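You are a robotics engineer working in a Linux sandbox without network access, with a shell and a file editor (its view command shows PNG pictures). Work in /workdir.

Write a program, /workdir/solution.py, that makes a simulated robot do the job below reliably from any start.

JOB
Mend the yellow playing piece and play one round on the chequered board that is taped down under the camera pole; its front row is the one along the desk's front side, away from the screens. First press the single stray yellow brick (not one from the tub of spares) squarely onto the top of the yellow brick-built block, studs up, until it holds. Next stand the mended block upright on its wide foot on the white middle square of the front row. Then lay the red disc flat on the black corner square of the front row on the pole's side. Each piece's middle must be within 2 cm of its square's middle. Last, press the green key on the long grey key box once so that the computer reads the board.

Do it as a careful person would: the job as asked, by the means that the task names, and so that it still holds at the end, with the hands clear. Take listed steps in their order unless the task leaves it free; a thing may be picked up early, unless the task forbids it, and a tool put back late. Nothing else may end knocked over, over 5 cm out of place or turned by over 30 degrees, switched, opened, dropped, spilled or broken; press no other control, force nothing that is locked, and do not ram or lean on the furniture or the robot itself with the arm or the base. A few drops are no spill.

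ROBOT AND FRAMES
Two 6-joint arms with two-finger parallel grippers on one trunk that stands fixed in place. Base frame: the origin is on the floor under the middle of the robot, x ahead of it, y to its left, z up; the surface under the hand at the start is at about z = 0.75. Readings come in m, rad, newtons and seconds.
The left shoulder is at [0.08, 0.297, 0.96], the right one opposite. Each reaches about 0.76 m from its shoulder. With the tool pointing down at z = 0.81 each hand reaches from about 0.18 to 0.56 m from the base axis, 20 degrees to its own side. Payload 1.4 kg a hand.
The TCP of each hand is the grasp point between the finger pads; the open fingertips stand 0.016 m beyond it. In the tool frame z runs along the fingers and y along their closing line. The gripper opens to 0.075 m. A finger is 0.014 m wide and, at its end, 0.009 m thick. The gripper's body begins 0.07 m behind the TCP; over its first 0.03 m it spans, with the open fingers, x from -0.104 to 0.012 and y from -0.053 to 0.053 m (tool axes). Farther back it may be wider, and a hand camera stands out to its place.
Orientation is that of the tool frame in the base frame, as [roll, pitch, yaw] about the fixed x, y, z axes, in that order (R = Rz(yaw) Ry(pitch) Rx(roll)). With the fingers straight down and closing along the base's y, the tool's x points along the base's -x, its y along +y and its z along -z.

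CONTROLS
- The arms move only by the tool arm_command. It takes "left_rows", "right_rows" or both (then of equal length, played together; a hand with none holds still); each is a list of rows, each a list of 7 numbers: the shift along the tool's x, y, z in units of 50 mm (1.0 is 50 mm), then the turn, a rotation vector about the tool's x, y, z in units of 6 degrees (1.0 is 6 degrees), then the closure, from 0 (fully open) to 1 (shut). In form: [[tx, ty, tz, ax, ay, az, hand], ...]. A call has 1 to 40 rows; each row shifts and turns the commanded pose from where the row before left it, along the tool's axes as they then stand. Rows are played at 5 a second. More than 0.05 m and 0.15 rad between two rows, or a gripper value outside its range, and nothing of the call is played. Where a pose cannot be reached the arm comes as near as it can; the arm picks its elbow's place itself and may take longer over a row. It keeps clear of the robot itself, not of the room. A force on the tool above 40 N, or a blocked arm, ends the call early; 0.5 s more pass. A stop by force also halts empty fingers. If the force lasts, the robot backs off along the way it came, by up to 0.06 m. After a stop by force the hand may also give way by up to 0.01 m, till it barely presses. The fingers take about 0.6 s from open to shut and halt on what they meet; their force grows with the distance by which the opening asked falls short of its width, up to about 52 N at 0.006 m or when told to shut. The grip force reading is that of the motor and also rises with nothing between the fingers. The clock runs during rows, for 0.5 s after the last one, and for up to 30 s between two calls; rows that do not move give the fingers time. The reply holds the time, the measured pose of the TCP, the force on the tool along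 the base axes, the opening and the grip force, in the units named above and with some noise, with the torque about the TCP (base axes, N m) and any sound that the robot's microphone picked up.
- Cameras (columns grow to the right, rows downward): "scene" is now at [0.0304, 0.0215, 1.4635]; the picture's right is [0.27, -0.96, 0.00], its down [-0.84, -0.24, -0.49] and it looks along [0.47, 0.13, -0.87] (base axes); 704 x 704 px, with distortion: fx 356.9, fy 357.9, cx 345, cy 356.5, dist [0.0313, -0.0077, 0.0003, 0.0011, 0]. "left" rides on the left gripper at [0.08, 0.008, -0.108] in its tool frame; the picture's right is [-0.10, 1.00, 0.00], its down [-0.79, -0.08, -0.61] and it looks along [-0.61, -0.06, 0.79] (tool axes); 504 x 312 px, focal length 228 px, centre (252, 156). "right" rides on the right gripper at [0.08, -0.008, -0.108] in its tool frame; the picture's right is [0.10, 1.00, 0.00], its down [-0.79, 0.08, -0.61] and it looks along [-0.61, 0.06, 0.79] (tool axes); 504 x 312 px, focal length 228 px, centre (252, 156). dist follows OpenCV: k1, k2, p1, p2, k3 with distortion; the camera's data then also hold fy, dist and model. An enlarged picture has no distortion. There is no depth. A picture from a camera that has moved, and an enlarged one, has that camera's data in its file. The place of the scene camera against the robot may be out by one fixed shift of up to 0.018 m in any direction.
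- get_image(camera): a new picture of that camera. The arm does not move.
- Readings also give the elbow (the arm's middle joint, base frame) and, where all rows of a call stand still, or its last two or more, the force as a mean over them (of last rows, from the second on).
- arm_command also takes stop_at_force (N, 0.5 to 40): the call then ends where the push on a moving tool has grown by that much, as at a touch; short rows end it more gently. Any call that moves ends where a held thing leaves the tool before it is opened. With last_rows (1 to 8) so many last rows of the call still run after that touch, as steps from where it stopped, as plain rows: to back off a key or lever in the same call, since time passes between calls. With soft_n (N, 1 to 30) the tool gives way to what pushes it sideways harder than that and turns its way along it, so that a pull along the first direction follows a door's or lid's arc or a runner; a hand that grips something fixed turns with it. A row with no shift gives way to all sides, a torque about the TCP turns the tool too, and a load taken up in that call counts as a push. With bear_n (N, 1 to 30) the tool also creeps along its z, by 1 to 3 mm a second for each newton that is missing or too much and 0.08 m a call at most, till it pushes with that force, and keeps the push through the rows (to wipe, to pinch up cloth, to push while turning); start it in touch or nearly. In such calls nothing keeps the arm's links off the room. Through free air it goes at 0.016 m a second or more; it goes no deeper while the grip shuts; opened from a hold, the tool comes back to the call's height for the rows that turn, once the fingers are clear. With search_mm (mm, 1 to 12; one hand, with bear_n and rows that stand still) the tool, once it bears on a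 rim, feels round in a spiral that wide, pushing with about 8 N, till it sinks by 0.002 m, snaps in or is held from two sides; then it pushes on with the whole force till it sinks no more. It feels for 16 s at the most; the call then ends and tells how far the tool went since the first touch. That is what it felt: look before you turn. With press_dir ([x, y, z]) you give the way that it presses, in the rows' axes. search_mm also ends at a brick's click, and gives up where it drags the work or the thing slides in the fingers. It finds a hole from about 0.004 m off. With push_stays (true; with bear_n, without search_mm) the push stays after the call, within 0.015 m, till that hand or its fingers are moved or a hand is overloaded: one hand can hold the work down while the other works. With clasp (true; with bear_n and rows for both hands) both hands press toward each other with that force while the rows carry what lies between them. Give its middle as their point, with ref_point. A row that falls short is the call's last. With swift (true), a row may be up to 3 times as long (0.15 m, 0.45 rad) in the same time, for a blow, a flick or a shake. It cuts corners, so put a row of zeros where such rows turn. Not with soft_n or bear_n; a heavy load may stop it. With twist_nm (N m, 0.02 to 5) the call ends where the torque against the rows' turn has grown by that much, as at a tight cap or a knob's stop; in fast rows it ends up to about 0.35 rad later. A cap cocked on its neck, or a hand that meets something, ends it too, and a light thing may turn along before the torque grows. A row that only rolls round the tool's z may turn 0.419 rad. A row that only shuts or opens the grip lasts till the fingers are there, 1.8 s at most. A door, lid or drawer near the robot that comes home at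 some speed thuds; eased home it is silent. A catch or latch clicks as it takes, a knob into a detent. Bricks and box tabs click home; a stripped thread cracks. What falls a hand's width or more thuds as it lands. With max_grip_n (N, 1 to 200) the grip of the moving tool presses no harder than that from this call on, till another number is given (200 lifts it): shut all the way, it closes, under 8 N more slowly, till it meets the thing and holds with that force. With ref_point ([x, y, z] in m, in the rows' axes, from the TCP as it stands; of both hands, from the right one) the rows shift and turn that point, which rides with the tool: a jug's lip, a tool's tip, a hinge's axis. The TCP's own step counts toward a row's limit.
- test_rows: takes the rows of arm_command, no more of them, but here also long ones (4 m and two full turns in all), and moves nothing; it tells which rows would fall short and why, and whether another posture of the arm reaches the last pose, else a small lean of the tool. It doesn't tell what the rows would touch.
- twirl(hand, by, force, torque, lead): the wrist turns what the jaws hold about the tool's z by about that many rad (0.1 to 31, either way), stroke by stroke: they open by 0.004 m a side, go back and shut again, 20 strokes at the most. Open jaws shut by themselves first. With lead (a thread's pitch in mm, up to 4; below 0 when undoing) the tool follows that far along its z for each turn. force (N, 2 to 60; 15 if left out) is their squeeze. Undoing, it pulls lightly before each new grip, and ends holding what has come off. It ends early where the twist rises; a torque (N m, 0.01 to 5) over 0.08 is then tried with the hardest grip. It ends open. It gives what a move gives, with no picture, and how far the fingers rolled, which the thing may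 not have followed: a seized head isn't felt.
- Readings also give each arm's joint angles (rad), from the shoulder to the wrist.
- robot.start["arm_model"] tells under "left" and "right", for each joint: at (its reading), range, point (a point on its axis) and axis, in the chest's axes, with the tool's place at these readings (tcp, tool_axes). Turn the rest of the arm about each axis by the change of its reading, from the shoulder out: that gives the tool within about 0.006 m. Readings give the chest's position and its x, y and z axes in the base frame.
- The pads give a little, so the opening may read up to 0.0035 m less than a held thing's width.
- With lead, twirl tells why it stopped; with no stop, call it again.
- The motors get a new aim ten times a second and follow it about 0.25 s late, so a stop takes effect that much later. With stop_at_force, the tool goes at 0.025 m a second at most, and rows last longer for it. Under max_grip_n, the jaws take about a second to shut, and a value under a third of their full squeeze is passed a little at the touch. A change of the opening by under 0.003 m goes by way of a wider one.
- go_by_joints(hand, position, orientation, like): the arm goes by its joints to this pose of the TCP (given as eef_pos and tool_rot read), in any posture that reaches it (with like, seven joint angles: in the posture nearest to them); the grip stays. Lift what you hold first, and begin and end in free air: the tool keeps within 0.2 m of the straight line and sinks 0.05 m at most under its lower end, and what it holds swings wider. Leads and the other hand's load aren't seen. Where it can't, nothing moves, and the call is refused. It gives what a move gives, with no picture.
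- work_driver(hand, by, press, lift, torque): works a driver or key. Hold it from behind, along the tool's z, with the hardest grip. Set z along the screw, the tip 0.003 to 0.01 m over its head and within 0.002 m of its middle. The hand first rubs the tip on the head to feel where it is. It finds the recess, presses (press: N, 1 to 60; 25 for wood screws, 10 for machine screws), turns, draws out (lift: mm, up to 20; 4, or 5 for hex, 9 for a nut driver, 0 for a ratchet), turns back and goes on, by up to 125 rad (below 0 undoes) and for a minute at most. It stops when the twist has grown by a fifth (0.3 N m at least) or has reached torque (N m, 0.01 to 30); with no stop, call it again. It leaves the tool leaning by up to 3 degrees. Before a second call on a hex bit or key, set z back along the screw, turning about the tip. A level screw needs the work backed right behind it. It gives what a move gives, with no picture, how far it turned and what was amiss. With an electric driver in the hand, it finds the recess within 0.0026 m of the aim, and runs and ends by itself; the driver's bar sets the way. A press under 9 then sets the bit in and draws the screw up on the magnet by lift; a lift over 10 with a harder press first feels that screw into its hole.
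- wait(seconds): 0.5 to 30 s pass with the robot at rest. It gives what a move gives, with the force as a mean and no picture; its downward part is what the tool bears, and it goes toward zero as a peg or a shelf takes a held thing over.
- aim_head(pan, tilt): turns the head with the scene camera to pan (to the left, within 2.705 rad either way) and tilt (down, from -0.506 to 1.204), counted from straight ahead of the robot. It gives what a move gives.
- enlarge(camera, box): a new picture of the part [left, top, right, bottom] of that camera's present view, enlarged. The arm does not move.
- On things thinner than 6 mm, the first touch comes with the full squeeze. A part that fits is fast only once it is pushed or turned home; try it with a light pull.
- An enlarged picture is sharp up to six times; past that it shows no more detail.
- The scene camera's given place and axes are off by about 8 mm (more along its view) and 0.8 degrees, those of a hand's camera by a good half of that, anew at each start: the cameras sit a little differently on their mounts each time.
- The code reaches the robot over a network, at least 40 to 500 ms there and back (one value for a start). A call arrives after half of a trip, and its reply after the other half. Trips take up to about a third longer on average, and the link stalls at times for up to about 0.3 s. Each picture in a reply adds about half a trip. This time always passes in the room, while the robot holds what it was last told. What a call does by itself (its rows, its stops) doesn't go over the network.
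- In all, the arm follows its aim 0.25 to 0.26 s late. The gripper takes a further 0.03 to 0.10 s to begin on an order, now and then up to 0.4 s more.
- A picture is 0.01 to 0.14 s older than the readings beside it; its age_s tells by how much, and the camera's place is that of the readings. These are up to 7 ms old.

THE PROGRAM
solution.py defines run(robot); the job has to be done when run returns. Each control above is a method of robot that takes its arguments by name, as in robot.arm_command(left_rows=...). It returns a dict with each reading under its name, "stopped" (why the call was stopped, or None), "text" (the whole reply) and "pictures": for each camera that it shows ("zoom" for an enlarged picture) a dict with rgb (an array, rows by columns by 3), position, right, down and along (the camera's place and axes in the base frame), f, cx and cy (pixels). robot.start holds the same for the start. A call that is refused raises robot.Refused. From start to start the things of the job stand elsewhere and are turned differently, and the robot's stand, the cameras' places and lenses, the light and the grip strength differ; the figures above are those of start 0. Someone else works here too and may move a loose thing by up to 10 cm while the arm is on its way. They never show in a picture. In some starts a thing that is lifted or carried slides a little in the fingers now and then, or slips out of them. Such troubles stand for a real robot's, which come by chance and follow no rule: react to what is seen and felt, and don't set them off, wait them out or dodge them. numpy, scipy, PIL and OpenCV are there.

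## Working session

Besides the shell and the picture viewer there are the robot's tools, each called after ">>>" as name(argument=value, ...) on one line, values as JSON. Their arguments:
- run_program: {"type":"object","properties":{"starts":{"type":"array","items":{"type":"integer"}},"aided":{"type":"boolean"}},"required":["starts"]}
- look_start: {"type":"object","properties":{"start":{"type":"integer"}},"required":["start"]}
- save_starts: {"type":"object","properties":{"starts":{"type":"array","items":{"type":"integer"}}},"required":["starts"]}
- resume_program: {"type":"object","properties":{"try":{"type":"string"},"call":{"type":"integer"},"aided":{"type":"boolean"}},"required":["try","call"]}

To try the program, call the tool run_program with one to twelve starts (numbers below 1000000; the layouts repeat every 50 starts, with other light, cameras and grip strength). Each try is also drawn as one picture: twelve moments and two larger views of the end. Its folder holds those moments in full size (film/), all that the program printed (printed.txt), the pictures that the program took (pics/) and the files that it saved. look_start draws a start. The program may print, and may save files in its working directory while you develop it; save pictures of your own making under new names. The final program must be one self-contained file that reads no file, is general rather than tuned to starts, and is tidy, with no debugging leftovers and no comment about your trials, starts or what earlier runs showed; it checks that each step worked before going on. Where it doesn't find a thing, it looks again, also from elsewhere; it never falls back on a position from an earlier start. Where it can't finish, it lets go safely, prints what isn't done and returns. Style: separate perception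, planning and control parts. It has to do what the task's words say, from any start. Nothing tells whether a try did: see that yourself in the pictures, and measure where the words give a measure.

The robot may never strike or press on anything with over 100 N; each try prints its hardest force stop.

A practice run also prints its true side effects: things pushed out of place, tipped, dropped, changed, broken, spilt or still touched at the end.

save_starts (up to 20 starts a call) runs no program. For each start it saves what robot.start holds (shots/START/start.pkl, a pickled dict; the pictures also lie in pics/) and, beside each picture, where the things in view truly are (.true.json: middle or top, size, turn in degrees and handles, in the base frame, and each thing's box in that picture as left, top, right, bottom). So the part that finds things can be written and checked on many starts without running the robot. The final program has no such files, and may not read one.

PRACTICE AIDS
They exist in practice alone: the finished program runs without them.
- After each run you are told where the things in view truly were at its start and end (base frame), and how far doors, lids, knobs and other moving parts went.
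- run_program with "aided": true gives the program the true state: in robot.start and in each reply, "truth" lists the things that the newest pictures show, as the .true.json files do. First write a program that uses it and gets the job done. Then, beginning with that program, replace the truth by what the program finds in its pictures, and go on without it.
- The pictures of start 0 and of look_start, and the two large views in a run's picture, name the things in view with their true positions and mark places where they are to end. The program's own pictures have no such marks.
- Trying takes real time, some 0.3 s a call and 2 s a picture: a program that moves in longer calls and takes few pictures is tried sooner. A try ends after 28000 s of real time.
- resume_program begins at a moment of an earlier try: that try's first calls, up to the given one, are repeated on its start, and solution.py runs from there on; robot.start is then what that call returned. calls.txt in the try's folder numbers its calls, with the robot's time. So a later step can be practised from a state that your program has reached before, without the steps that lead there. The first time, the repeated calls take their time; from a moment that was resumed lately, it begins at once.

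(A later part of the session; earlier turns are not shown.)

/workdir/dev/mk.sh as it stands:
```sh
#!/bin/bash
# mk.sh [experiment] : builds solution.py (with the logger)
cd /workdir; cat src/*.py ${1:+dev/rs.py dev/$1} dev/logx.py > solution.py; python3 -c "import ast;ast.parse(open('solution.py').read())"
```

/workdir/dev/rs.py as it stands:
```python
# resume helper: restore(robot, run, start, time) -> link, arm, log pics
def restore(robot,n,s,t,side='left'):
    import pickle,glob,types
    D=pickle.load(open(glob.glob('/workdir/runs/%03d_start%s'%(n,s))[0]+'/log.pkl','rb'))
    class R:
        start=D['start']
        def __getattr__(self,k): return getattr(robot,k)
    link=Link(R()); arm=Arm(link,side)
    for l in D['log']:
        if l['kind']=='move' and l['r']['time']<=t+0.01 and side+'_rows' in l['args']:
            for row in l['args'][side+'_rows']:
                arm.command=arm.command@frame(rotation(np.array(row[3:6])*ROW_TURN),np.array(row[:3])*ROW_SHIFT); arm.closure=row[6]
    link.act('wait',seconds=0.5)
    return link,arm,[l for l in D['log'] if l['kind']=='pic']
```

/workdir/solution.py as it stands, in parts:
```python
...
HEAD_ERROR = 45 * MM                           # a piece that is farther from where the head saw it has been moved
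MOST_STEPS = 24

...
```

View /workdir/dev/m1.png

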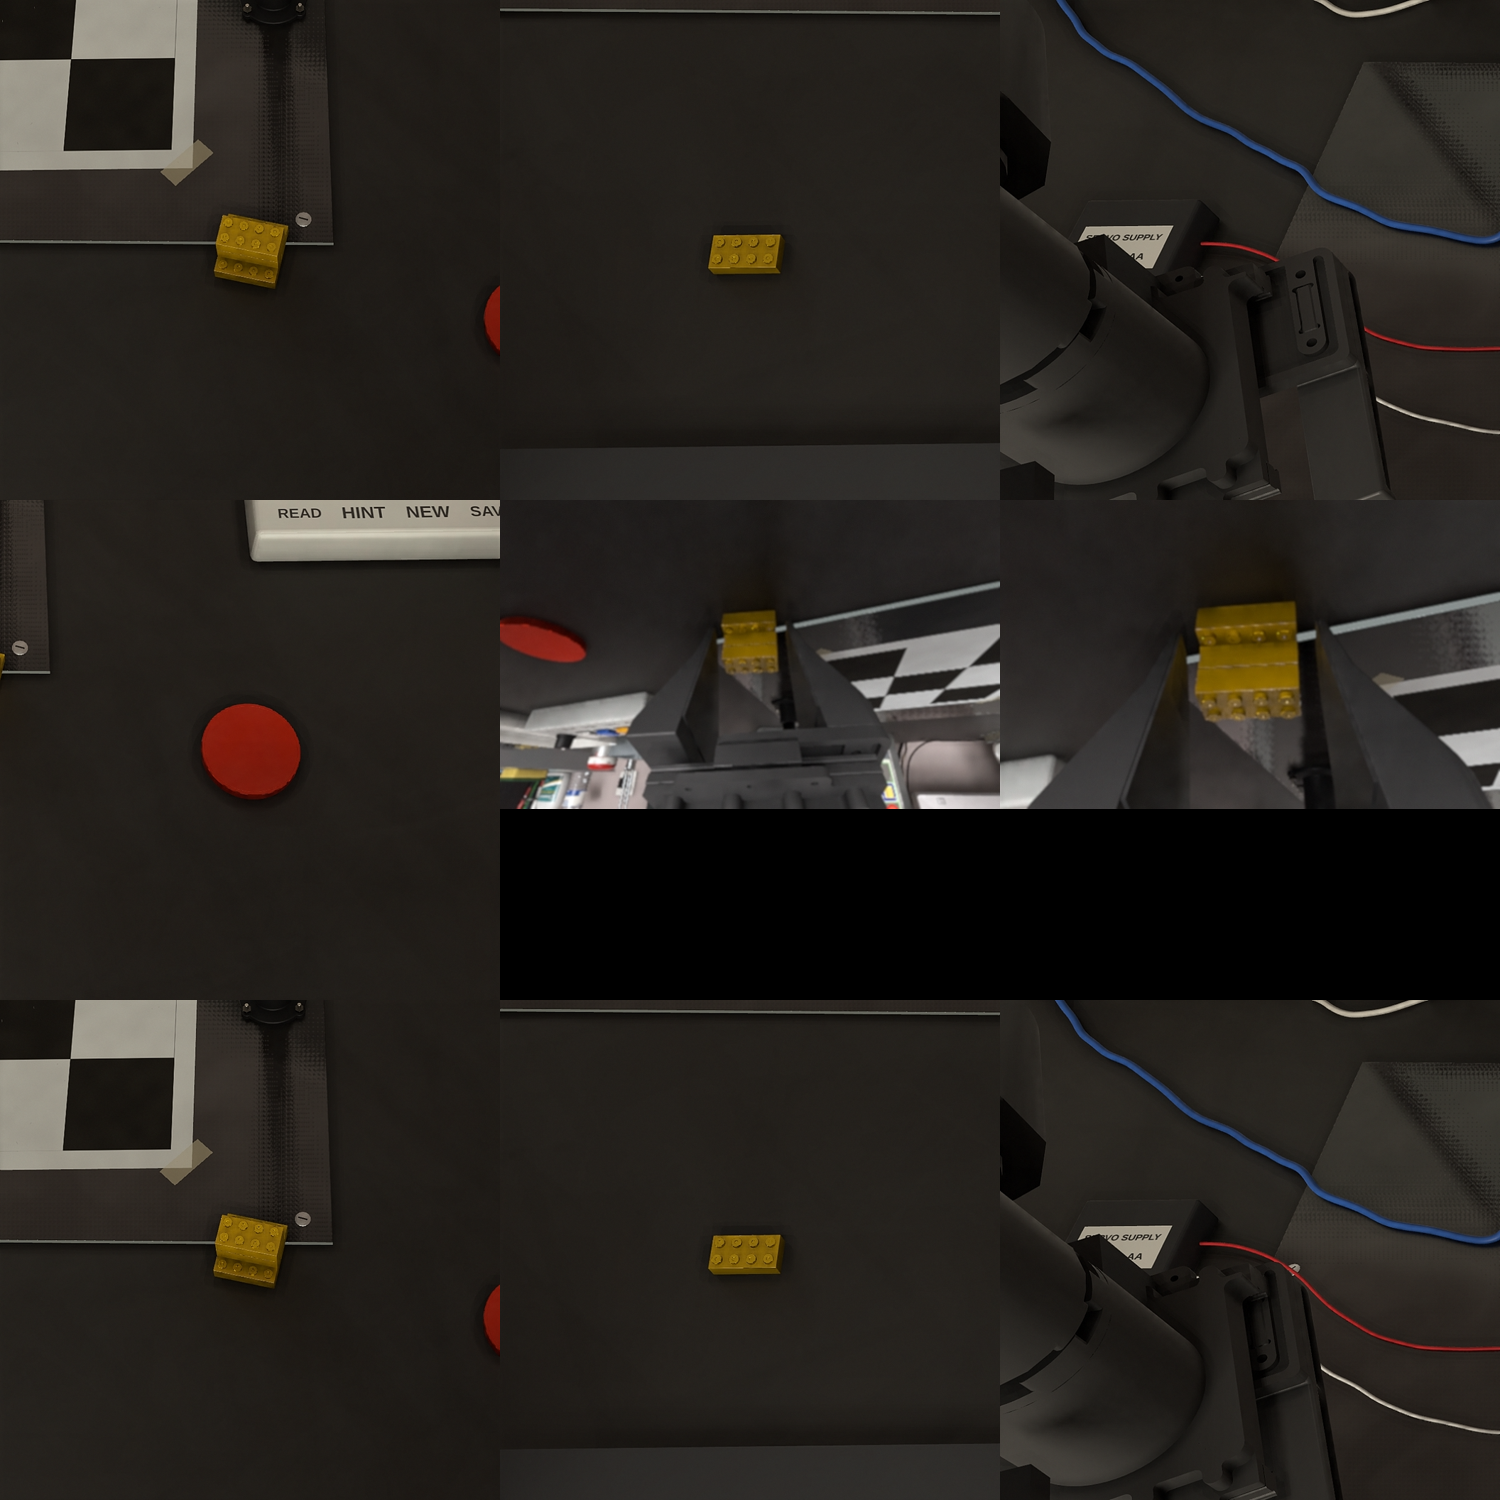

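```bash
cd /workdir; cat dev/logx.py; cat dev/tr.sh; cat dev/mkf.py | head -120; dev/mk.sh; sed -i 's/^MOST_STEPS = 24/MOST_STEPS = 5/' solution.py
```

```text
# appended to the program for development only
import pickle as _pk, time as _tm, sys as _sys, builtins as _bi, traceback as _tb
np.set_printoptions(precision=1,suppress=True,linewidth=200)
LOG=[]; _F=open('trace.txt','w'); _ST={}
def tr(*a): _bi.print(*a,file=_F,flush=True)
def print(*a): _bi.print(*a); tr('PRINT',*a)
def desc(T): return np.r_[T[:3,3]*1e3,np.degrees([-T[1,2],T[0,2],heading(T[:3,0])])]
def mmdeg(d): return np.r_[d[:3]*1e3,np.degrees(d[3:])]
def _who(k=2,n=3):
    f=_sys._getframe(k); o=[]
    while f and len(o)<n:
        if f.f_code.co_name not in('follow','move','act','look','<lambda>','w','<genexpr>','close_views'): o.append(f.f_code.co_name)
        f=f.f_back
    return '<'.join(o)
_act=Link.act
def act(self,control,**k):
    r=_act(self,control,**k); LOG.append(dict(kind='move',control=control,args=k,r={a:b for a,b in r.items() if a not in('pictures','truth','arm_model')})); _ST['n']=_ST.get('n',0)+1
    a=_sys._getframe(1).f_locals.get('self')
    if isinstance(a,Arm): tr('  m%d %s %s t%.0f'%(_ST['n'],a.side[0],_who(2,2),r['time']),a.pose[:3,3]*1e3,'F%.1f op%.1f'%(a.force,a.opening*1e3),r['stopped'] or '',r.get('heard') or '',' '.join(x[x.find('(row'):] for x in r['text'].split('\n') if 'out of reach' in x))
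    elif r.get('heard'): tr('HEARD',r['heard'])
    if r.get('heard') or r['stopped']: _bi.print('t%.0f'%r['time'],_who(2,2),r.get('heard') or '',(r['stopped'] or '')[:80])
    return r
Link.act=act
_pic=Link.picture
def picture(self,*a):
    _ST["n"]=_ST.get("n",0)+1
    r=self.robot.get_image(camera=a[0]) if len(a)<2 or a[1] is None else self.robot.enlarge(camera=a[0],box=[float(e) for e in a[1]])
    if r.get("heard"): tr("HEARD in picture",r["heard"])
    return r["pictures"][a[0] if len(a)<2 or a[1] is None else "zoom"]
Link.picture=picture
_look=Camera.look
def look(self,*a,**k):
    v=_look(self,*a,**k); d=dict(v.__dict__); d['open']=np.packbits(v.open>0); d['rgb']=cv2.imencode('.png',v.rgb)[1]
    arm=getattr(self,'arm',None)
    LOG.append(dict(kind='pic',i=sum(l['kind']=='pic' for l in LOG),cam=self.name,tag=_who(2,1),view=d,tool=arm and arm.pose,opening=arm and arm.opening,time=self.link.readings['time'],fits=[],calls=[],at=a[:2])); v.log=LOG[-1]; return v
Camera.look=look
def _name(s): return ([k for k,v in globals().items() if v is s]+[k for k,v in globals().items() if isinstance(v,Piece) and v.name==getattr(s,'name',0)])[0]
def _note(view,shape,s,T,what):
    if hasattr(view,'log'):
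        view.log['fits'].append((s,T,_name(shape),view.project(apply(T,shape.visible_edges(T,view.origin)[0])))); tr(' p%d %s %s %s %.2f'%(view.log['i'],view.log['tag'],what,_name(shape),s),desc(T))
_fp=fit_piece
def fit_piece(view,piece,*a,**k):
    _ST['in']=[]; T,e=_fp(view,piece,*a,**k); c=_ST.pop('in'); view.log['calls'].append(('fit_piece',_name(piece),a,k))
    if T is None: tr(' p%d %s %s NONE'%(view.log['i'],view.log['tag'],_name(piece)),['%.2f'%x for x,_ in c])
    else: _note(view,piece,[x for x,t in c if t is T][0],T,'e%.0f o%.2f up%.1f'%(e,OutlineFitter(view,piece.colour,T[:3,3]).score(piece,T),T[2,2]))
    return T,e
_fb=fit_board
def fit_board(view,*a):
    T=_fb(view,*a); view.log['calls'].append(('fit_board','BOARD',a,{}))
    if T is None: tr(' p%d board NONE'%view.log['i'])
    else: _note(view,BOARD,EdgeFitter(view).score(BOARD,T),T,'board')
    return T
_search=EdgeFitter.search
def search(self,shape,*a,**k):
    s,T=_search(self,shape,*a,**k)
    if 'in' in _ST: _ST['in'].append((s,T))
    else: self.view.log['calls'].append(('search',_name(shape),a,k)); _note(self.view,shape,s,T,'edges')
    return s,T
EdgeFitter.search=search
def _wrap(name,show):
    f=globals()[name]
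    def w(*a,**k):
        r=f(*a,**k); tr(name,None if r is None else show(r)); return r
    globals()[name]=w
_wrap('gauge_hold',lambda H:desc(FINGERS_DOWN@H)); _wrap('find_pole',lambda p:p*1e3); _wrap('is_taped',str)
_wrap('explain_fits',lambda d:'; '.join('%s %s'%(p.name,desc(T)) for p,T in d.items()))
_wrap('plan_transfer',lambda t:'%s %s m%.2f w%.0f hold %s goal %s'%(t.piece.name,t.side,t.merit,t.grasp.width*1e3,desc(FINGERS_DOWN@t.grasp.hold)[3:],desc(t.goal)))
_wrap('calibrate_mount',lambda T:T[:3,3]*1e3); _wrap('facing_front',desc)
_run=run
def run(robot):
    t0=_tm.process_time()
    try: _run(robot)
    except Exception: tr(_tb.format_exc()); raise
    finally: tr('cpu %.0f'%(_tm.process_time()-t0)); _pk.dump(dict(log=LOG,start=robot.start),open('log.pkl','wb'))
_wrap('gauge_seat',lambda r:mmdeg(r[1]))
#!/bin/bash
# tr.sh run[:start] [grep -v pattern]
r=${1%%:*}; s=${1#*:}; [ "$s" = "$1" ] && s='*'
for d in /workdir/runs/$(printf %03d $((10#$r)))_start$s; do echo "== $d"; grep -Ev "${2:-^  m}" $d/trace.txt | sed 's/  */ /g; s/\[ /[/g' | cut -c1-${3:-170}; done
# mkf.py start:scenario ... : builds solution.py with injected faults (practice only)
import sys,pickle,glob,numpy as np,subprocess
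T={}
for a in sys.argv[1:]:
    s,sc=a.split(':'); S=pickle.load(open('/workdir/shots/%s/start.pkl'%s,'rb')); T[sc+'@'+s]=list(map(float,np.r_[S['left_eef_pos'],S['right_eef_pos']]))
open('/workdir/dev/xf_gen.py','w').write('_TABLE=%r\n'%T+open('/workdir/dev/xf.py').read())
subprocess.run('cd /workdir; cat src/*.py dev/xf_gen.py dev/logx.py > solution.py',shell=True)
```

```bash
cd /workdir; cat src/c_fit.py
```

```text
# ======================================================================================
# Perception: fitting shapes to pictures
# ======================================================================================

PIECE_MERIT, HELD_MERIT, BOARD_MERIT, KEY_MERIT = 0.45, 0.5, 0.5, 0.62      # a true fit scores more than this


class View:
    """A picture with the pose of its camera and the solids that are known to block its sight."""

    def __init__(self, picture, pose, hidden=()):
        self.rgb, self.pose = picture["rgb"], pose
        self.origin = self.pose[:3, 3]
        self.focal = np.array([picture["f"], picture.get("fy") or picture["f"]])
        self.centre = np.array([picture["cx"], picture["cy"]]) - 0.5
        self.size = np.array(self.rgb.shape[1::-1])
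        if picture.get("dist") is not None:
            matrix = np.array([[self.focal[0], 0, self.centre[0]], [0, self.focal[1], self.centre[1]], [0, 0, 1]])
            self.rgb = cv2.undistort(self.rgb, matrix, np.array(picture["dist"], float))
        self.open = self._beside(hidden)

    def _beside(self, solids):
        return np.float32(1) - cv2.dilate(self.outline(solids), np.ones((7, 7), np.uint8))

    def without(self, solids):
        """The view with what some solids cover masked as well."""
        view = copy.copy(self)
        view.open = self.open * self._beside(solids)
        return view

    @staticmethod
    def stated_pose(picture):
        axes = np.array([picture["right"], picture["down"], picture["along"]]).T
        return frame(Rotation.from_matrix(axes).as_matrix(), picture["position"])

    def around(self, point, radius):
        """The part of the view within a radius of a point."""
        part, middle, half = copy.copy(self), self.project(point), radius * self.scale_at(point)
        low = np.clip(middle - half, 0, self.size - 32).astype(int)
        high = np.clip(middle + half, low + 32, self.size).astype(int)
        part.rgb, part.open = (image[low[1]:high[1], low[0]:high[0]] for image in (self.rgb, self.open))
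        part.centre, part.size = self.centre - low, high - low
        return part

    def local(self, points):
        return (np.asarray(points) - self.origin) @ self.pose[:3, :3]

    def project(self, points):
        local = self.local(points)
        return local[..., :2] / np.maximum(local[..., 2:], 1e-3) * self.focal + self.centre

    def rays(self, pixels):
        flat = (np.asarray(pixels, float) - self.centre) / self.focal
        return unit(np.concatenate([flat, np.ones_like(flat[..., :1])], -1) @ self.pose[:3, :3].T)

    def on_rays(self, pixels, point, weights):
        """The spots on the pixels' rays that are nearest to a point, the axes counting as the weights say."""
        rays = self.rays(pixels)
        distances = dot(rays * weights, (point - self.origin) * weights) / (dot(rays * weights, rays * weights) + 1e-9)
        return self.origin + rays * np.maximum(distances, MM)[:, None]

    def values_at(self, image, points):
        return sample(image, self.project(points))

    def scale_at(self, point):
        """Pixels to the metre at a point."""
        return self.focal[0] / self.local(point)[2]

    def slid(self, shape, pose, pixels):
        """A shape's pose after it has slid over the picture by so many pixels."""
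        return shift(self.pose[:3, :2] @ pixels / self.scale_at(apply(pose, shape.middle))) @ pose

    def outline(self, solids, scale=1.0):
        """The mask of convex solids, each given by its corners."""
        mask = np.zeros((int(self.size[1] * scale), int(self.size[0] * scale)), np.uint8)
        for corners in solids:
            pixels = np.clip((self.project(corners) + 0.5) * scale - 0.5, -2e4, 2e4)
            cv2.fillConvexPoly(mask, cv2.convexHull(np.round(pixels * 16).astype(np.int32)), 1, shift=4)
        return mask

    def edge_normals(self, points, tangents):
        """The pixels of points on edges, and the edges' normals in the picture."""
        pixels = self.project(points)
        along = self.project(points + tangents * 1e-4) - pixels
        return pixels, unit(np.stack([along[..., 1], -along[..., 0]], -1))


def sample(image, pixels):
    """Values of an image between its pixels; zero outside."""
    flat = np.ascontiguousarray(pixels, np.float32).reshape(-1, pixels.shape[-2], 2)
    values = cv2.remap(image, flat, None, cv2.INTER_LINEAR, borderValue=0)
    return values.reshape(pixels.shape[:-1] + image.shape[2:])


class EdgeFitter:
    """Finds the pose at which a shape's edges lie on the edges of one view, tilting it only if allowed."""

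    BINS = 8

    def __init__(self, view, may_tilt=True):
        self.view, self.may_tilt = view, may_tilt
        rgb = view.rgb.astype(np.float32)
        light = rgb[..., :2].mean(2)
        norm = 32 * (cv2.GaussianBlur(light, (0, 0), 5) + 15)
        self.tensor = np.zeros(light.shape + (2,), np.float32)
        for channel in (light, light - rgb[..., 2]):
            smooth = cv2.GaussianBlur(channel, (0, 0), 0.8)
            gx, gy = cv2.Scharr(smooth, cv2.CV_32F, 1, 0) / norm, cv2.Scharr(smooth, cv2.CV_32F, 0, 1) / norm
            self.tensor += np.dstack([gx * gx - gy * gy, 2 * gx * gy])

    @staticmethod
    def _across(tensor, normals):
        nx, ny = normals[..., 0], normals[..., 1]
        return np.sqrt(np.clip(tensor[..., 0] * (nx * nx - ny * ny) + tensor[..., 1] * 2 * nx * ny, 0, None))

    def _profiles(self, pixels, normals, offsets):
        """Edge strength along each point's normal."""
        spots = pixels[:, None] + normals[:, None] * offsets[:, None]
        return self._across(sample(self.tensor, spots), normals[:, None])

    def _edges(self, shape, pose):
        points, tangents = shape.visible_edges(pose, self.view.origin)
        clear = self.view.values_at(self.view.open, apply(pose, points)) > 0.9
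        return points[clear], tangents[clear]

    def _in_picture(self, pose, points, tangents):
        return self.view.edge_normals(apply(pose, points), tangents @ pose[:3, :3].T)

    def score(self, shape, pose):
        """From 0 to 1: how well the picture shows the edges of the shape at this pose."""
        points, tangents = self._edges(shape, pose)
        if len(points) < 40:
            return 0.0
        strength = self._profiles(*self._in_picture(pose, points, tangents), np.array([-0.7, 0, 0.7])).max(1)
        return float((strength / (strength + 0.03)).mean())

    def refine(self, shape, pose, widths=(3, 2, 1.5, 1.5, 1.2, 1.2)):
        """Draws the shape's edges onto the nearest edges of the picture."""
        may_turn = [self.may_tilt, self.may_tilt, shape is not DISC]
        damping = np.diag(np.r_[[1e4] * 3, np.where(may_turn, 30, 1e12)])
        for width in widths:
            points, tangents = self._edges(shape, pose)
            if len(points) < 40:
                break
            pixels, normals = self._in_picture(pose, points, tangents)
            offsets = np.arange(-2.5 * width - 2, 2.5 * width + 2.01, 0.25)
            strength = gaussian_filter1d(self._profiles(pixels, normals, offsets), 3.5, axis=1)
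            peaks = (strength >= np.roll(strength, 1, 1)) & (strength > np.roll(strength, -1, 1))
            peaks[:, [0, -1]] = False
            merit = peaks * strength / (strength + 0.04) * np.exp(-0.5 * (offsets / (1.5 * width)) ** 2)
            targets = pixels + normals * offsets[merit.argmax(1), None]
            for _ in range(4):
                placed = apply(pose, points)
                local = self.view.local(placed)
                miss = ((self.view.project(placed) - targets) * normals).sum(1)
                slope = np.c_[normals, -(normals * local[:, :2]).sum(1) / local[:, 2]] / local[:, 2:]
                slope = slope @ self.view.pose[:3, :3].T * self.view.focal[0]
                jacobian = np.c_[slope, np.cross(placed - pose[:3, 3], slope)]
                weighted = jacobian.T * merit.max(1) / (1 + (miss / (0.6 * width)) ** 2)
                pose = displaced(pose, -np.linalg.solve(weighted @ jacobian + damping, weighted @ miss))
        return pose

    def _response_maps(self):
        """Half-size maps of edge strength, one for each edge direction."""
        maps = []
        for normal in circle(2 * self.BINS)[:self.BINS].astype(np.float32):
            strength = self._across(self.tensor, normal)
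            strength = cv2.GaussianBlur(cv2.dilate(strength / (strength + 0.05), np.ones((3, 3))), (0, 0), 1.2)
            strength = strength[::2, ::2]
            maps.append((strength - 0.7 * cv2.GaussianBlur(strength, (0, 0), 3.5)) * self.view.open[::2, ::2])
        return np.array(maps)

    def search(self, shape, guesses, radius, tries=4):
        """Slides each guess over the picture by up to `radius`; returns the best score and pose."""
        scale = self.view.scale_at(apply(guesses[0], shape.middle))
        reach = int(np.clip(radius * scale / 2, 2, 24))
        maps = np.pad(self._response_maps, [(0, 0), (2 * reach,) * 2, (2 * reach,) * 2])
        windows = np.lib.stride_tricks.sliding_window_view(maps, (2 * reach + 1,) * 2, (1, 2))
        found, seen_at = [], None
        for pose in guesses:
            if seen_at is None or np.trace(seen_at[:3, :3].T @ pose[:3, :3]) < 1 + 2 * np.cos(12 * DEG):
                seen_at = pose
                points, tangents = (a[::2] for a in shape.visible_edges(pose, self.view.origin))
            pixels, normals = self._in_picture(pose, points, tangents)
            bins = np.round(heading(normals.T) / np.pi * self.BINS).astype(int) % self.BINS
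            cells = np.clip(np.round(pixels / 2).astype(int) + reach, 0, np.array(windows.shape[2:0:-1]) - 1)
            response = windows[bins, cells[:, 1], cells[:, 0]].mean(0)
            row, column = np.unravel_index(response.argmax(), response.shape)
            found.append((response.max(), pose, 2 * (np.array([column, row]) - reach)))
        results = []
        for _, pose, slide in sorted(found, key=lambda item: -item[0])[:tries]:
            pose = self.refine(shape, self.view.slid(shape, pose, slide))
            results.append((self.score(shape, pose), pose))
        return max(results, key=lambda item: item[0])


def poses_around(shape, pose, eye, tilt, yaw, depth):
    """Guesses around a pose, within so much tilt, yaw and distance from the eye."""
    middle = apply(pose, shape.middle)
    sight = unit(middle - eye)
    across = unit(np.cross(Z, sight))
    return [shift(sight * d) @ turned_about(pose, a * across + b * np.cross(across, Z) + c * Z, middle)
            for c in steps_within(yaw, 3 * DEG) for a in steps_within(tilt, 3 * DEG)
            for b in steps_within(tilt, 4 * DEG) for d in steps_within(depth, 4 * MM)]


def colour_mask(rgb, colour):
    red, green, blue = np.moveaxis(cv2.GaussianBlur(rgb.astype(np.float32), (0, 0), 0.7), 2, 0)
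    if colour == "yellow":
        least = np.interp(green, [0, 200, 240], [5, 95, 55])       # overexposed yellow is pale
        mask = (green - blue > least) & (green > 0.55 * red) & (green < 1.1 * red)
    elif colour == "red":
        mask = (red - np.maximum(green, blue) > 0.22 * red + 6) & (abs(green - blue) < 0.45 * (red - green))
    else:
        mask = (green - red > 0.3 * green + 5) & (green - blue > 0.2 * green + 3)
    return mask.astype(np.uint8)


def colour_spots(view, colour, point, weights=Z):
    """The places of the patches of a colour that are about as large as a piece, by default on a point's level."""
    mask = cv2.morphologyEx(colour_mask(view.rgb, colour) * (view.open > 0), cv2.MORPH_CLOSE, np.ones((3, 3)))
    _, _, stats, centres = cv2.connectedComponentsWithStats(mask)
    spots = view.on_rays(centres[1:], point, weights)
    sizes = [np.sqrt(area) / view.scale_at(spot) for area, spot in zip(stats[1:, cv2.CC_STAT_AREA], spots)]
    return [spot for spot, size in zip(spots, sizes) if 8 * MM < size < 70 * MM]


class OutlineFitter:
    """Compares a piece's outline with the patches of its colour in one view."""

    RESOLUTION = 1.2 / MM

    def __init__(self, view, colour, spot):
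        self.view, self.scale = view, self.RESOLUTION / view.scale_at(spot)
        size = tuple((view.size * self.scale).astype(int))
        evidence = (colour_mask(view.rgb, colour) - np.float32(0.5)) * view.open
        self.evidence = cv2.resize(evidence, size, interpolation=cv2.INTER_AREA)
        self.open = cv2.resize(view.open, size, interpolation=cv2.INTER_AREA)

    def _template(self, piece, pose):
        """Weights that ask for the colour inside the outline, and for none in a rim around it."""
        inside = self.view.outline(piece.placed(pose), self.scale)
        rim = (cv2.dilate(inside, np.ones((7, 7), np.uint8)) - inside) * self.open
        inside = inside * self.open
        return inside / max(inside.sum(), 50) - rim / max(rim.sum(), 50)

    def score(self, piece, pose):
        """Up to 1: how well the picture shows the piece's outline at this pose."""
        return float((self._template(piece, pose) * self.evidence).sum())

    def slide(self, piece, pose, radius):
        """Slides a pose over the picture by up to `radius`; returns the best score and pose."""
        reach, template = int(radius * self.RESOLUTION), self._template(piece, pose)
        x, y, width, height = cv2.boundingRect((template != 0).astype(np.uint8))
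        if not width:
            return 0.0, pose
        window = np.pad(self.evidence, reach)[y:y + height + 2 * reach, x:x + width + 2 * reach]
        response = cv2.matchTemplate(window, template[y:y + height, x:x + width], cv2.TM_CCORR)
        _, score, _, place = cv2.minMaxLoc(response)
        return score, self.view.slid(piece, pose, (np.array(place) - reach) / self.scale)


def fit_piece(view, piece, guesses, radius, tilt=0.0, depth=0.0, merit=PIECE_MERIT):
    """Finds a piece by its outline among the guesses and then by its edges.

    Returns the pose, or None, and the evidence for it, which grows with the length of edge that fits.
    """
    middle = apply(guesses[0], piece.middle)
    view = view.around(middle, piece.span / 2 + radius + 6 * MM)
    outlines = OutlineFitter(view, piece.colour, middle)
    rough = sorted((outlines.slide(piece, guess, radius) for guess in guesses), key=lambda fit: -fit[0])
    distinct = []
    for score, pose in rough:
        alike = any(np.linalg.norm(difference(pose, other)[3:]) < 25 * DEG for other in distinct)
        if score > max(0.4, rough[0][0] - 0.12) and len(distinct) < 4 and not alike:
            distinct.append(pose)
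    edges, fits = EdgeFitter(view, may_tilt=tilt > 0), [(None, 0.0)]
    for pose in distinct:
        yaw = min(6 * DEG, piece.symmetry)
        score, pose = edges.search(piece, poses_around(piece, pose, view.origin, tilt, yaw, depth), 4 * MM, 3)
        outline, length = outlines.score(piece, pose), len(piece.visible_edges(pose, view.origin)[0])
        if score * outline > merit:
            chance = 0.4 if is_upright(pose) else 0.5          # a fallen piece needs better proof
            fits.append((pose, (score - chance) * length * outline ** 4))
    return max(fits, key=lambda fit: fit[1])


def board_pattern():
    """Points spread over the board and a little beyond it, and whether each is white."""
    along = np.array([-108, -93, -78, -58, -39, -19, 0, 19, 39, 58, 78, 93, 108]) * MM
    points = np.array(list(itertools.product(along, along, [0])))
    square = np.round(points[:, :2] / SQUARE)
    black = (abs(square).max(1) <= 1) & (square.sum(1) % 2 == 0)
    return points, ((abs(points[:, :2]) < PAPER).all(1) & ~black).astype(np.float32)


PATTERN_POINTS, PATTERN_WHITE = board_pattern()


def pattern_scores(view, poses):
    """For each pose of the board, the correlation of its pattern with what the picture shows."""
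    image = np.dstack([cv2.GaussianBlur(view.rgb.min(2).astype(np.float32), (0, 0), 1) / 255, view.open])
    scores = []
    for part in np.array_split(poses, len(poses) // 4000 + 1):
        grey, weight = np.moveaxis(view.values_at(image, apply(part, PATTERN_POINTS)), -1, 0)
        total = weight.sum(1, keepdims=True) + 1e-6
        grey, white = (values - dot(values, weight)[:, None] / total for values in (grey, PATTERN_WHITE))
        spread = np.sqrt((dot(grey ** 2, weight) + 0.003 * total[:, 0]) * dot(white ** 2, weight)) + 1e-6
        scores.append(dot(grey * white, weight) / spread * np.minimum(total[:, 0] / 50, 1))
    return np.concatenate(scores)


def fit_board(view, guess, spreads):
    """The board's pose, or None. It is sought among poses scattered around a guess, by one spread after another."""
    edges, random = EdgeFitter(view), np.random.default_rng(0)
    pivot = guess[:3, 3] + 0.2 * unit(view.origin - guess[:3, 3])
    for spread in spreads:
        pose, scatter = guess, random.normal(size=(6000, 6)) * [1, 1, 0.5, 3, 3, 3] * spread
        scatter[0] = 0
        for share in (1, 0.5, 0.3, 0.15):
            turns = Rotation.from_rotvec(scatter[:, 3:] * share).as_matrix()
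            poses = np.repeat(pose[None], len(scatter), 0)
            poses[:, :3, :3] = turns @ pose[:3, :3]
            poses[:, :3, 3] = pivot + turns @ (pose[:3, 3] - pivot) + scatter[:, :3] * share
            pose = poses[pattern_scores(view, poses).argmax()]
        pose = edges.refine(BOARD, pose, widths=(8, 6, 4, 3, 2, 1.5, 1.2))
        if min(edges.score(BOARD, pose), pattern_scores(view, pose[None])[0]) > BOARD_MERIT:
            return pose
    return None


def calibrate_mount(picture, tool, opening):
    """The hand camera's pose in the tool frame, corrected so that the fingers' edges fit."""
    view = View(picture, inverse(tool) @ View.stated_pose(picture))
    points = np.concatenate([np.linspace(a, b, n) for (a, b), n in zip(FINGER_EDGES, FINGER_EDGE_POINTS)])
    tangents = np.repeat(unit(FINGER_EDGES[:, 1] - FINGER_EDGES[:, 0]), FINGER_EDGE_POINTS, 0)
    points, tangents = (np.r_[a, a * [1, -1, 1]] for a in (points + Y * opening / 2, tangents))
    nx, ny = view.edge_normals(points, tangents)[1].T
    grey = cv2.GaussianBlur(np.log(view.rgb.astype(np.float32).mean(2) + 10), (0, 0), 0.9)
    gradient = np.dstack([cv2.Sobel(grey, cv2.CV_32F, 1, 0), cv2.Sobel(grey, cv2.CV_32F, 0, 1)]) / 8

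    def merit(offsets):
        gx, gy = np.moveaxis(sample(gradient, view.project(points - offsets[:, None])), -1, 0)
        strength = np.clip(abs(gx * nx + gy * ny) - abs(gx * ny - gy * nx), 0, None)
        return (strength / (strength + 0.04)).mean(1)

    sideways, forward = np.arange(-12, 12.1, 0.6), np.arange(-22, 22.1, 1.5)
    grid = np.array(list(itertools.product(sideways, sideways, forward))) @ view.pose[:3, :3].T
    best = grid[np.concatenate([merit(part * MM) for part in np.array_split(grid, 16)]).argmax()]
    simplex = best + np.r_[np.zeros((1, 3)), np.eye(3) / 2]
    result = minimize(lambda offset: -merit(offset[None] * MM)[0], best, method="Nelder-Mead",
                      options=dict(initial_simplex=simplex, xatol=0.02, fatol=1e-4))
    return shift(result.x * MM) @ view.pose
```

```bash
cd /workdir; cat src/d_find.py
```

```text
# ======================================================================================
# Perception: finding the things
# ======================================================================================

SEARCH_RADIUS = 0.9                            # around the robot's base
BLIND_STRIP = 0.205                            # nearer than this, the robot's foot hides things from the head
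LOOSE_GAP = 1.25 * MM                          # under a brick that lies on the studs without being pressed home


def is_taped(view, board):
    """Whether strips of tape stick out beside the paper's corners."""
    ends = np.array([[[*(corner[:2] * (PAPER + offset * MM)), 0] for offset in (np.r_[4, -7], np.r_[-7, 4])]
                     for corner in CORNERS[::2]])
    grey = cv2.GaussianBlur(view.rgb.mean(2).astype(np.float32), (0, 0), 1)
    white = np.median(view.values_at(grey, apply(board, PATTERN_POINTS[PATTERN_WHITE > 0])))
    return (view.values_at(grey, apply(board, ends)).min(1) > 0.45 * white).sum() >= 2


def find_taped_board(camera):
    """The taped board's pose, but for quarter turns, or None."""
    grid = np.arange(-SEARCH_RADIUS, SEARCH_RADIUS, 14 * MM)
    spots = np.array([(x, y, BOARD_LEVEL) for x in grid for y in grid if x > 0.1 and np.hypot(x, y) < SEARCH_RADIUS])
    poses = np.concatenate([[turn(Z * yaw)] * len(spots) for yaw in np.arange(6) * 15 * DEG])
    poses[:, :3, 3] = np.tile(spots, (6, 1))
    scores = pattern_scores(camera.look(), poses)
    while scores.max() > 0.4:
        guess = poses[scores.argmax()]
        scores[np.linalg.norm(poses[:, :3, 3] - guess[:3, 3], axis=1) < 0.12] = 0
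        view = camera.look(guess[:3, 3], 0.32)
        board = fit_board(view, guess, (15 * MM, 20 * MM))
        if board is not None and is_taped(view, board):
            return board
    return None


def find_green_key(camera):
    """The pose of the row of keys that begins with a green one, or None."""
    fits = [(KEY_MERIT, None)]
    for spot in colour_spots(camera.look(), "green", Z * (KEY_BOX_LEVEL + KEY_HEIGHT)):
        if np.hypot(*spot[:2]) < SEARCH_RADIUS:
            view = camera.look(spot, 0.2)
            guesses = [shift(spot - Z * KEY_HEIGHT) @ turn(Z * yaw) for yaw in np.arange(0, 360, 3) * DEG]
            fits.append(EdgeFitter(view).search(KEYS, guesses, 6 * MM))
    return max(fits, key=lambda fit: fit[0])[1]


def facing_front(board, keys):
    """The board turned so that its rows run along the desk, like the keys, and row -1 is in front."""
    back = np.cross(Z, keys[:3, 0])
    back *= np.sign(back @ board[:3, 3])
    return max((board @ turn(Z * quarter * np.pi / 2) for quarter in range(4)), key=lambda pose: pose[:3, 0] @ back)


def find_pole(view, board):
    """The foot of the dark upright pole beside the board, in the board's frame, or None."""
    feet = np.r_[np.arange(-0.2, -0.11, 2 * MM), np.arange(0.11, 0.2, 2 * MM)][:, None] * Y
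    axes = apply(board, feet)[:, None] + np.linspace(0.04, 0.36, 60)[:, None] * Z
    across = unit(np.cross(axes - view.origin, Z))
    light = np.log(view.rgb.mean(2).astype(np.float32) + 10)
    left, core_left, core, core_right, right = (view.values_at(light, axes + across * offset * MM)
                                                for offset in (-17, -6, 0, 6, 17))
    ridge = np.clip(np.minimum(left, right) - np.median([core_left, core, core_right], 0), -0.3, 0.5).mean(1)
    return feet[ridge.argmax()] if ridge.max() > 0.2 else None


def is_on_board(spots, board):
    return (abs(apply(inverse(board), spots)[..., :2]) < PAPER + 20 * MM).all(-1)


def put_on_desk(view, piece, pose, board, lift=0.0):
    """The pose turned about the camera and moved along the line of sight until the piece rests
    on the desk or the board, or so much higher."""
    resting = piece.settled(pose, np.zeros(3))
    middle = apply(turned_about(pose, -piece.slant(pose), view.origin), piece.middle)
    level = (BOARD_LEVEL if is_on_board(middle, board) else DESK_LEVEL) + lift
    height, sight = apply(resting, piece.middle)[2], middle - view.origin
    return piece.resting(resting, middle + sight * (level + height - middle[2]) / sight[2] - Z * height)


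def lies_alone(view, spot, board):
    """Whether a spot has bare desk or the board around it, not the wall of a tub or a panel."""
    grey = view.rgb.min(2).astype(np.float32)
    black, white = np.percentile(view.values_at(grey, apply(board, PATTERN_POINTS)), [30, 85])
    around = spot + circle(36) * np.arange(8, 76, 2)[:, None, None] * MM
    is_bare = (view.values_at(grey, around) < black + 0.15 * (white - black)) | is_on_board(around, board)
    return is_on_board(spot, board) or is_bare.all(0).mean() > 1 / 3


def in_plain_sight(view, spot, board):
    is_near = np.hypot(*spot[:2]) < SEARCH_RADIUS and apply(inverse(board), spot)[0] < PAPER[0]
    return spot[0] > BLIND_STRIP and is_near and lies_alone(view, spot, board)


def in_blind_strip(view, spot, board):
    return spot[0] < BLIND_STRIP + 40 * MM and level_distance(spot, view.origin) < 0.3


def close_views(camera, whole, colour, board, wanted):
    """Each wanted spot of a colour in a camera's whole view, with an enlarged view of it."""
    for spot in colour_spots(whole, colour, Z * (DESK_LEVEL + 10 * MM)):
        if wanted(whole, spot, board):
            yield spot - Z * 10 * MM, camera.look(spot, 0.12)


def find_pieces(camera, board, wanted):
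    """Every way, as evidence, piece and pose, in which a loose piece fits a spot in view that is wanted."""
    whole, fits = camera.look(), []
    for colour, pieces in (("yellow", (BRICK, BLOCK, MENDED)), ("red", (DISC,))):
        for spot, view in close_views(camera, whole, colour, board, wanted):
            for piece in pieces:
                pose, evidence = fit_piece(view, piece, piece.resting_poses(spot), 30 * MM, camera.tilt_error)
                if pose is not None and abs(piece.bottom(pose) - DESK_LEVEL) < 35 * MM:
                    fits.append((evidence, piece, put_on_desk(view, piece, pose, board)))
    return fits


def find_heap(camera, board, wanted):
    """Like `find_pieces`, for a brick that lies on the block or against it.
    One of the two is fitted leniently, and the other has to explain the rest of their patch."""
    fits = []
    for spot, view in close_views(camera, camera.look(), "yellow", board, wanted):
        for first, second in itertools.permutations((BRICK, BLOCK)):
            pair = {first: fit_piece(view, first, first.resting_poses(spot), 30 * MM, merit=0.3)}
            if pair[first][0] is None:
                continue
            rest = view.without(first.placed(pair[first][0]))
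            pair[second] = fit_piece(rest, second, second.resting_poses(spot), 30 * MM, merit=0.55)
            if pair[second][0] is None:
                continue
            brick, block = pair[BRICK][0], pair[BLOCK][0]
            is_on_top = BRICK.bottom(brick) > BLOCK.bottom(block) + 15 * MM
            lifts = {BRICK: is_on_top * (BLOCK.top(block) - BLOCK.bottom(block)), BLOCK: 0}
            fits += [(evidence, piece, put_on_desk(view, piece, pose, board, lifts[piece]))
                     for piece, (pose, evidence) in pair.items()]
    return fits


def explain_fits(fits, priors):
    """The poses of the set of pieces that explains the fits best, or None if one of that set is missing.

    `priors` gives for each possible set the evidence that it has to begin with.
    """
    explanations = []
    for pieces, total in priors.items():
        found = {}
        for evidence, piece, pose in sorted(fits, key=lambda fit: -fit[0]):
            alike = [apply(found[other], other.middle) for other in found if other.colour == piece.colour]
            is_apart = all(np.linalg.norm(apply(pose, piece.middle) - middle) > 19 * MM for middle in alike)
            if piece in pieces and piece not in found and is_apart:
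                found[piece], total = pose, total + evidence
        explanations.append((total, found if len(found) == len(pieces) else None))
    return max(explanations, key=lambda explanation: explanation[0])[1]


def spots_near(view, colour, point):
    """The patches of a colour near a point whose height is known better than its place, the nearest first."""
    weights = np.array([1, 1, 4])
    remoteness = lambda spot: np.linalg.norm((spot - point) * weights)
    return sorted((spot for spot in colour_spots(view, colour, point, weights) if remoteness(spot) < 80 * MM),
                  key=remoteness)


def sight_piece(camera, piece, expected, hidden=()):
    """A piece's pose as a hand camera sees it within some centimetres of a rough pose, or None."""
    middle = apply(expected, piece.middle)
    for spot in spots_near(camera.look(hidden=hidden), piece.colour, middle):
        view = camera.look(spot, 0.1, hidden)
        guesses = [shift(spot - middle + unit(spot - view.origin) * depth) @ turned_about(expected, Z * yaw, middle)
                   for yaw in steps_within(min(20 * DEG, piece.symmetry), 10 * DEG)
                   for depth in steps_within(32 * MM, 8 * MM)]
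        pose, _ = fit_piece(view, piece, guesses, 20 * MM, tilt=4 * DEG, depth=5 * MM)
        if pose is not None:
            return pose
    return None


def shows_tilt(piece, pose, eye):
    """A disc that is seen square on looks the same when it is tilted a little."""
    return piece is not DISC or unit(eye - pose[:3, 3]) @ pose[:3, 2] < np.cos(16 * DEG)


def track_piece(camera, piece, guesses, hidden=()):
    """A piece's pose as a hand camera sees it close to one of the guesses or else farther off, or None."""
    middles = apply(np.array(guesses), [piece.middle])[:, 0]
    view = camera.look(middles.mean(0), piece.span + 8 * MM + np.ptp(middles[:, 2]) / 2, hidden)
    tilt = 3 * DEG if shows_tilt(piece, guesses[0], view.origin) else 0
    fits = [fit_piece(view, piece, [guess], 8 * MM, tilt, depth=4 * MM) for guess in guesses]
    pose, _ = max(fits, key=lambda fit: fit[1])
    return sight_piece(camera, piece, guesses[0], hidden) if pose is None else pose


def squared(piece, hold, axis):
    """A hold as it is when the pads lie flat on the piece."""
    line = hold[:3, :3] @ axis
    return turned_about(hold, np.cross(line, Y * np.sign(line[1])), apply(hold, piece.middle))


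def gauge_hold(camera, tool, piece, grasp):
    """How a piece sits in the fingers, as its pose in the tool frame, or None if it is not seen there."""
    is_askew = lambda hold: piece is not DISC and abs(hold[1, :3] @ grasp.axis) < np.cos(7 * DEG)
    holds = [squared(piece, grasp.hold, grasp.axis)] + [grasp.hold] * int(is_askew(grasp.hold))
    near, far = ([tool @ turned_about(hold, Y * angle, Z * 10 * MM) for hold in holds for angle in angles]
                 for angles in (steps_within(6 * DEG, 3 * DEG), steps_within(48 * DEG, 6 * DEG)))
    view = camera.look(apply(tool @ grasp.hold, piece.middle), piece.span + 14 * MM)
    edges = EdgeFitter(view)
    fits = [edges.search(piece, near, 3 * MM)]
    if fits[0][0] < 0.7:
        slid, _ = fit_piece(view, piece, far, 14 * MM, tilt=3 * DEG, depth=4 * MM)
        fits += [] if slid is None else [(edges.score(piece, slid) - 0.04, slid)]
    for score, pose in sorted(fits, key=lambda fit: -fit[0]):
        hold = inverse(tool) @ pose
        if score > HELD_MERIT and abs(apply(hold, piece.middle)[1]) < 4 * MM:
            return hold if is_askew(hold) and is_askew(grasp.hold) else squared(piece, hold, grasp.axis)
    return None


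def gauge_seat(camera, brick, block, seat):
    """The block's pose and how far off its seat the brick is that rests on it, or None.

    Depth is the least sure part of a fit, so it is taken from the fact that the two touch.
    """
    view = camera.look(apply(block, MENDED.middle), MENDED.span + 8 * MM)
    score, brick = EdgeFitter(view).search(BRICK, [brick], 2 * MM)
    block, _ = fit_piece(view.without(BRICK.placed(brick)), BLOCK, [block], 8 * MM, tilt=3 * DEG, depth=4 * MM)
    if block is None or score < HELD_MERIT:
        return None
    placed, eye = inverse(block @ seat) @ brick, apply(inverse(block @ seat), view.origin)
    depth_error = eye * (placed[2, 3] - LOOSE_GAP) / eye[2]
    return block @ seat @ shift(depth_error) @ inverse(seat), difference(shift(-depth_error) @ placed, np.eye(4))


def sight_keys(camera, expected):
    """The pose of the row of keys as a hand camera sees it near a rough pose, or None."""
    cap = apply(expected, Z * KEY_HEIGHT)
    for spot in spots_near(camera.look(), "green", cap):
        view = camera.look(spot + expected[:3, 0] * KEY_PITCH / 2, 0.12)
        guesses = poses_around(KEYS, shift(spot - cap) @ expected, view.origin, 4 * DEG, 6 * DEG, 24 * MM)
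        merit, keys = EdgeFitter(view).search(KEYS, guesses, 5 * MM)
        if merit > KEY_MERIT:
            return keys
    return None
```

>>> run_program(starts=[47,49])

```text
start 47: the program ran to its end; ended at 438 s after 269 calls; force stops 0; side effects: block/lower came off; picture: runs/047_start47/film.png
truly, at the start (base frame, m): middle brick middle [0.385, 0.032, 0.776], turned -103.0 degrees; block middle [0.38, 0.034, 0.756], turned -103.0 degrees; front centre square top [0.479, 0.163, 0.753], turned -90.0 degrees; disc middle [0.348, -0.11, 0.753], turned -88.0 degrees; front right square top [0.479, 0.105, 0.753], turned -90.0 degrees; read key middle [0.499, -0.144, 0.782], slid to -0.0 (shut 0.0, open 0.002); top brick middle [0.27, 0.23, 0.755], turned -90.0 degrees; lower brick middle [0.386, 0.032, 0.767], turned -103.0 degrees; hint key middle [0.499, -0.178, 0.781], slid to -0.0 (shut 0.0, open 0.002); camera shutter middle [0.523, 0.141, 1.225], slid to 0.022 (shut 0.0, open 0.022); new key middle [0.499, -0.212, 0.781], slid to -0.0 (shut 0.0, open 0.002); key box middle [0.495, -0.22, 0.765], turned -90.0 degrees; save key middle [0.499, -0.246, 0.781], slid to -0.0 (shut 0.0, open 0.002); level dial middle [0.497, -0.29, 0.788], turned to 0.0 degrees (shut 0.0, open 70.0); camera lead middle [0.659, -0.126, 1.079]
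truly, at the end (base frame, m): middle brick middle [0.372, 0.042, 0.774], turned -101.0 degrees; block middle [0.359, 0.046, 0.755], turned -100.0 degrees; front centre square top [0.479, 0.163, 0.753], turned -90.0 degrees; disc middle [0.348, -0.11, 0.753], turned -88.0 degrees; front right square top [0.479, 0.105, 0.753], turned -90.0 degrees; read key middle [0.499, -0.144, 0.782], slid to -0.0 (shut 0.0, open 0.002); level dial middle [0.497, -0.29, 0.788], turned to 0.0 degrees (shut 0.0, open 70.0); save key middle [0.499, -0.246, 0.781], slid to -0.0 (shut 0.0, open 0.002); new key middle [0.499, -0.212, 0.781], slid to -0.0 (shut 0.0, open 0.002); white wire middle [0.5, 0.5, 0.754]; key box middle [0.495, -0.22, 0.765], turned -90.0 degrees; piece tray middle [0.525, -0.435, 0.761], turned -90.0 degrees; hint key middle [0.499, -0.178, 0.781], slid to -0.0 (shut 0.0, open 0.002); red wire middle [0.539, 0.518, 0.754]; top brick middle [0.372, 0.042, 0.784], turned -101.0 degrees; kitchen scale middle [0.52, -0.62, 0.759], turned -90.0 degrees
truly, parts that move: read key slides from 0 (shut) to 2 (open) mm: -0 at the start, -0 to -0 on the way, -0 at the end; hint key slides from 0 (shut) to 2 (open) mm: -0 at the start, -0 to -0 on the way, -0 at the end; camera shutter slides from 0 (shut) to 22 (open) mm: 22 at the start, 22 to 22 on the way, 22 at the end; new key slides from 0 (shut) to 2 (open) mm: -0 at the start, -0 to -0 on the way, -0 at the end; save key slides from 0 (shut) to 2 (open) mm: -0 at the start, -0 to -0 on the way, -0 at the end; level dial turns from 0 (shut) to 70 (open) degrees: 0 at the start, 0 to 0 on the way, 0 at the end
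t96 press<press_home pop 
t97 press<press_home pop, pop 
t99 press<press_home pop 
t113 press<press_home snap, pop 
Setback: the mended block is not where it was
Setback: the mended block is askew in the fingers
Setback: the mended block is not where it was
Setback: the mended block is askew in the fingers
Not done: stand the block on its square; lay the disc on its square; press the green key

start 49: the program ran to its end; ended at 314 s after 195 calls; force stops 0; side effects: none; picture: runs/047_start49/film.png
truly, at the start (base frame, m): middle brick middle [0.307, 0.034, 0.774], turned 153.0 degrees; block middle [0.311, 0.041, 0.755], turned 153.0 degrees; front centre square top [0.629, 0.113, 0.753], turned -90.0 degrees; disc middle [0.352, -0.169, 0.753], turned 18.0 degrees; front right square top [0.629, 0.055, 0.753], turned -90.0 degrees; read key middle [0.649, -0.194, 0.782], slid to -0.0 (shut 0.0, open 0.002); lower brick middle [0.307, 0.034, 0.764], turned 153.0 degrees; foot brick middle [0.303, 0.027, 0.755], turned 153.0 degrees; top brick middle [0.42, 0.18, 0.755], turned -90.0 degrees; hint key middle [0.649, -0.228, 0.781], slid to -0.0 (shut 0.0, open 0.002); new key middle [0.649, -0.262, 0.781], slid to -0.0 (shut 0.0, open 0.002); key box middle [0.645, -0.27, 0.765], turned -90.0 degrees; save key middle [0.649, -0.296, 0.781], slid to -0.0 (shut 0.0, open 0.002); level dial middle [0.647, -0.34, 0.788], turned to 0.0 degrees (shut 0.0, open 70.0)
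truly, at the end (base frame, m): middle brick middle [0.632, 0.118, 0.777], turned -105.0 degrees; block middle [0.625, 0.12, 0.758], turned -105.0 degrees; front centre square top [0.629, 0.113, 0.753], turned -90.0 degrees; disc middle [0.634, 0.049, 0.756], turned 45.0 degrees; front right square top [0.629, 0.055, 0.753], turned -90.0 degrees; read key middle [0.649, -0.194, 0.782], slid to -0.0 (shut 0.0, open 0.002); level dial middle [0.647, -0.34, 0.788], turned to 0.0 degrees (shut 0.0, open 70.0); save key middle [0.649, -0.296, 0.781], slid to -0.0 (shut 0.0, open 0.002); new key middle [0.649, -0.262, 0.781], slid to -0.0 (shut 0.0, open 0.002); key box middle [0.645, -0.27, 0.765], turned -90.0 degrees; white wire middle [0.65, 0.45, 0.754]
truly, parts that move: read key slides from 0 (shut) to 2 (open) mm: -0 at the start, -0 to 1.5 on the way, -0 at the end; hint key slides from 0 (shut) to 2 (open) mm: -0 at the start, -0 to -0 on the way, -0 at the end; new key slides from 0 (shut) to 2 (open) mm: -0 at the start, -0 to -0 on the way, -0 at the end; save key slides from 0 (shut) to 2 (open) mm: -0 at the start, -0 to -0 on the way, -0 at the end; level dial turns from 0 (shut) to 70 (open) degrees: 0 at the start, 0 to 0 on the way, 0 at the end; brighter key slides from 0 (shut) to 2 (open) mm: -0 at the start, -0 to -0 on the way, -0 at the end; dimmer key slides from 0 (shut) to 2 (open) mm: -0 at the start, -0 to -0 on the way, -0 at the end; upright monitor power key slides from 0 (shut) to 2 (open) mm: -0 at the start, -0 to -0 on the way, -0 at the end
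t73 press<press_home snap 
t298 sink<tap click 
All steps are done.
```

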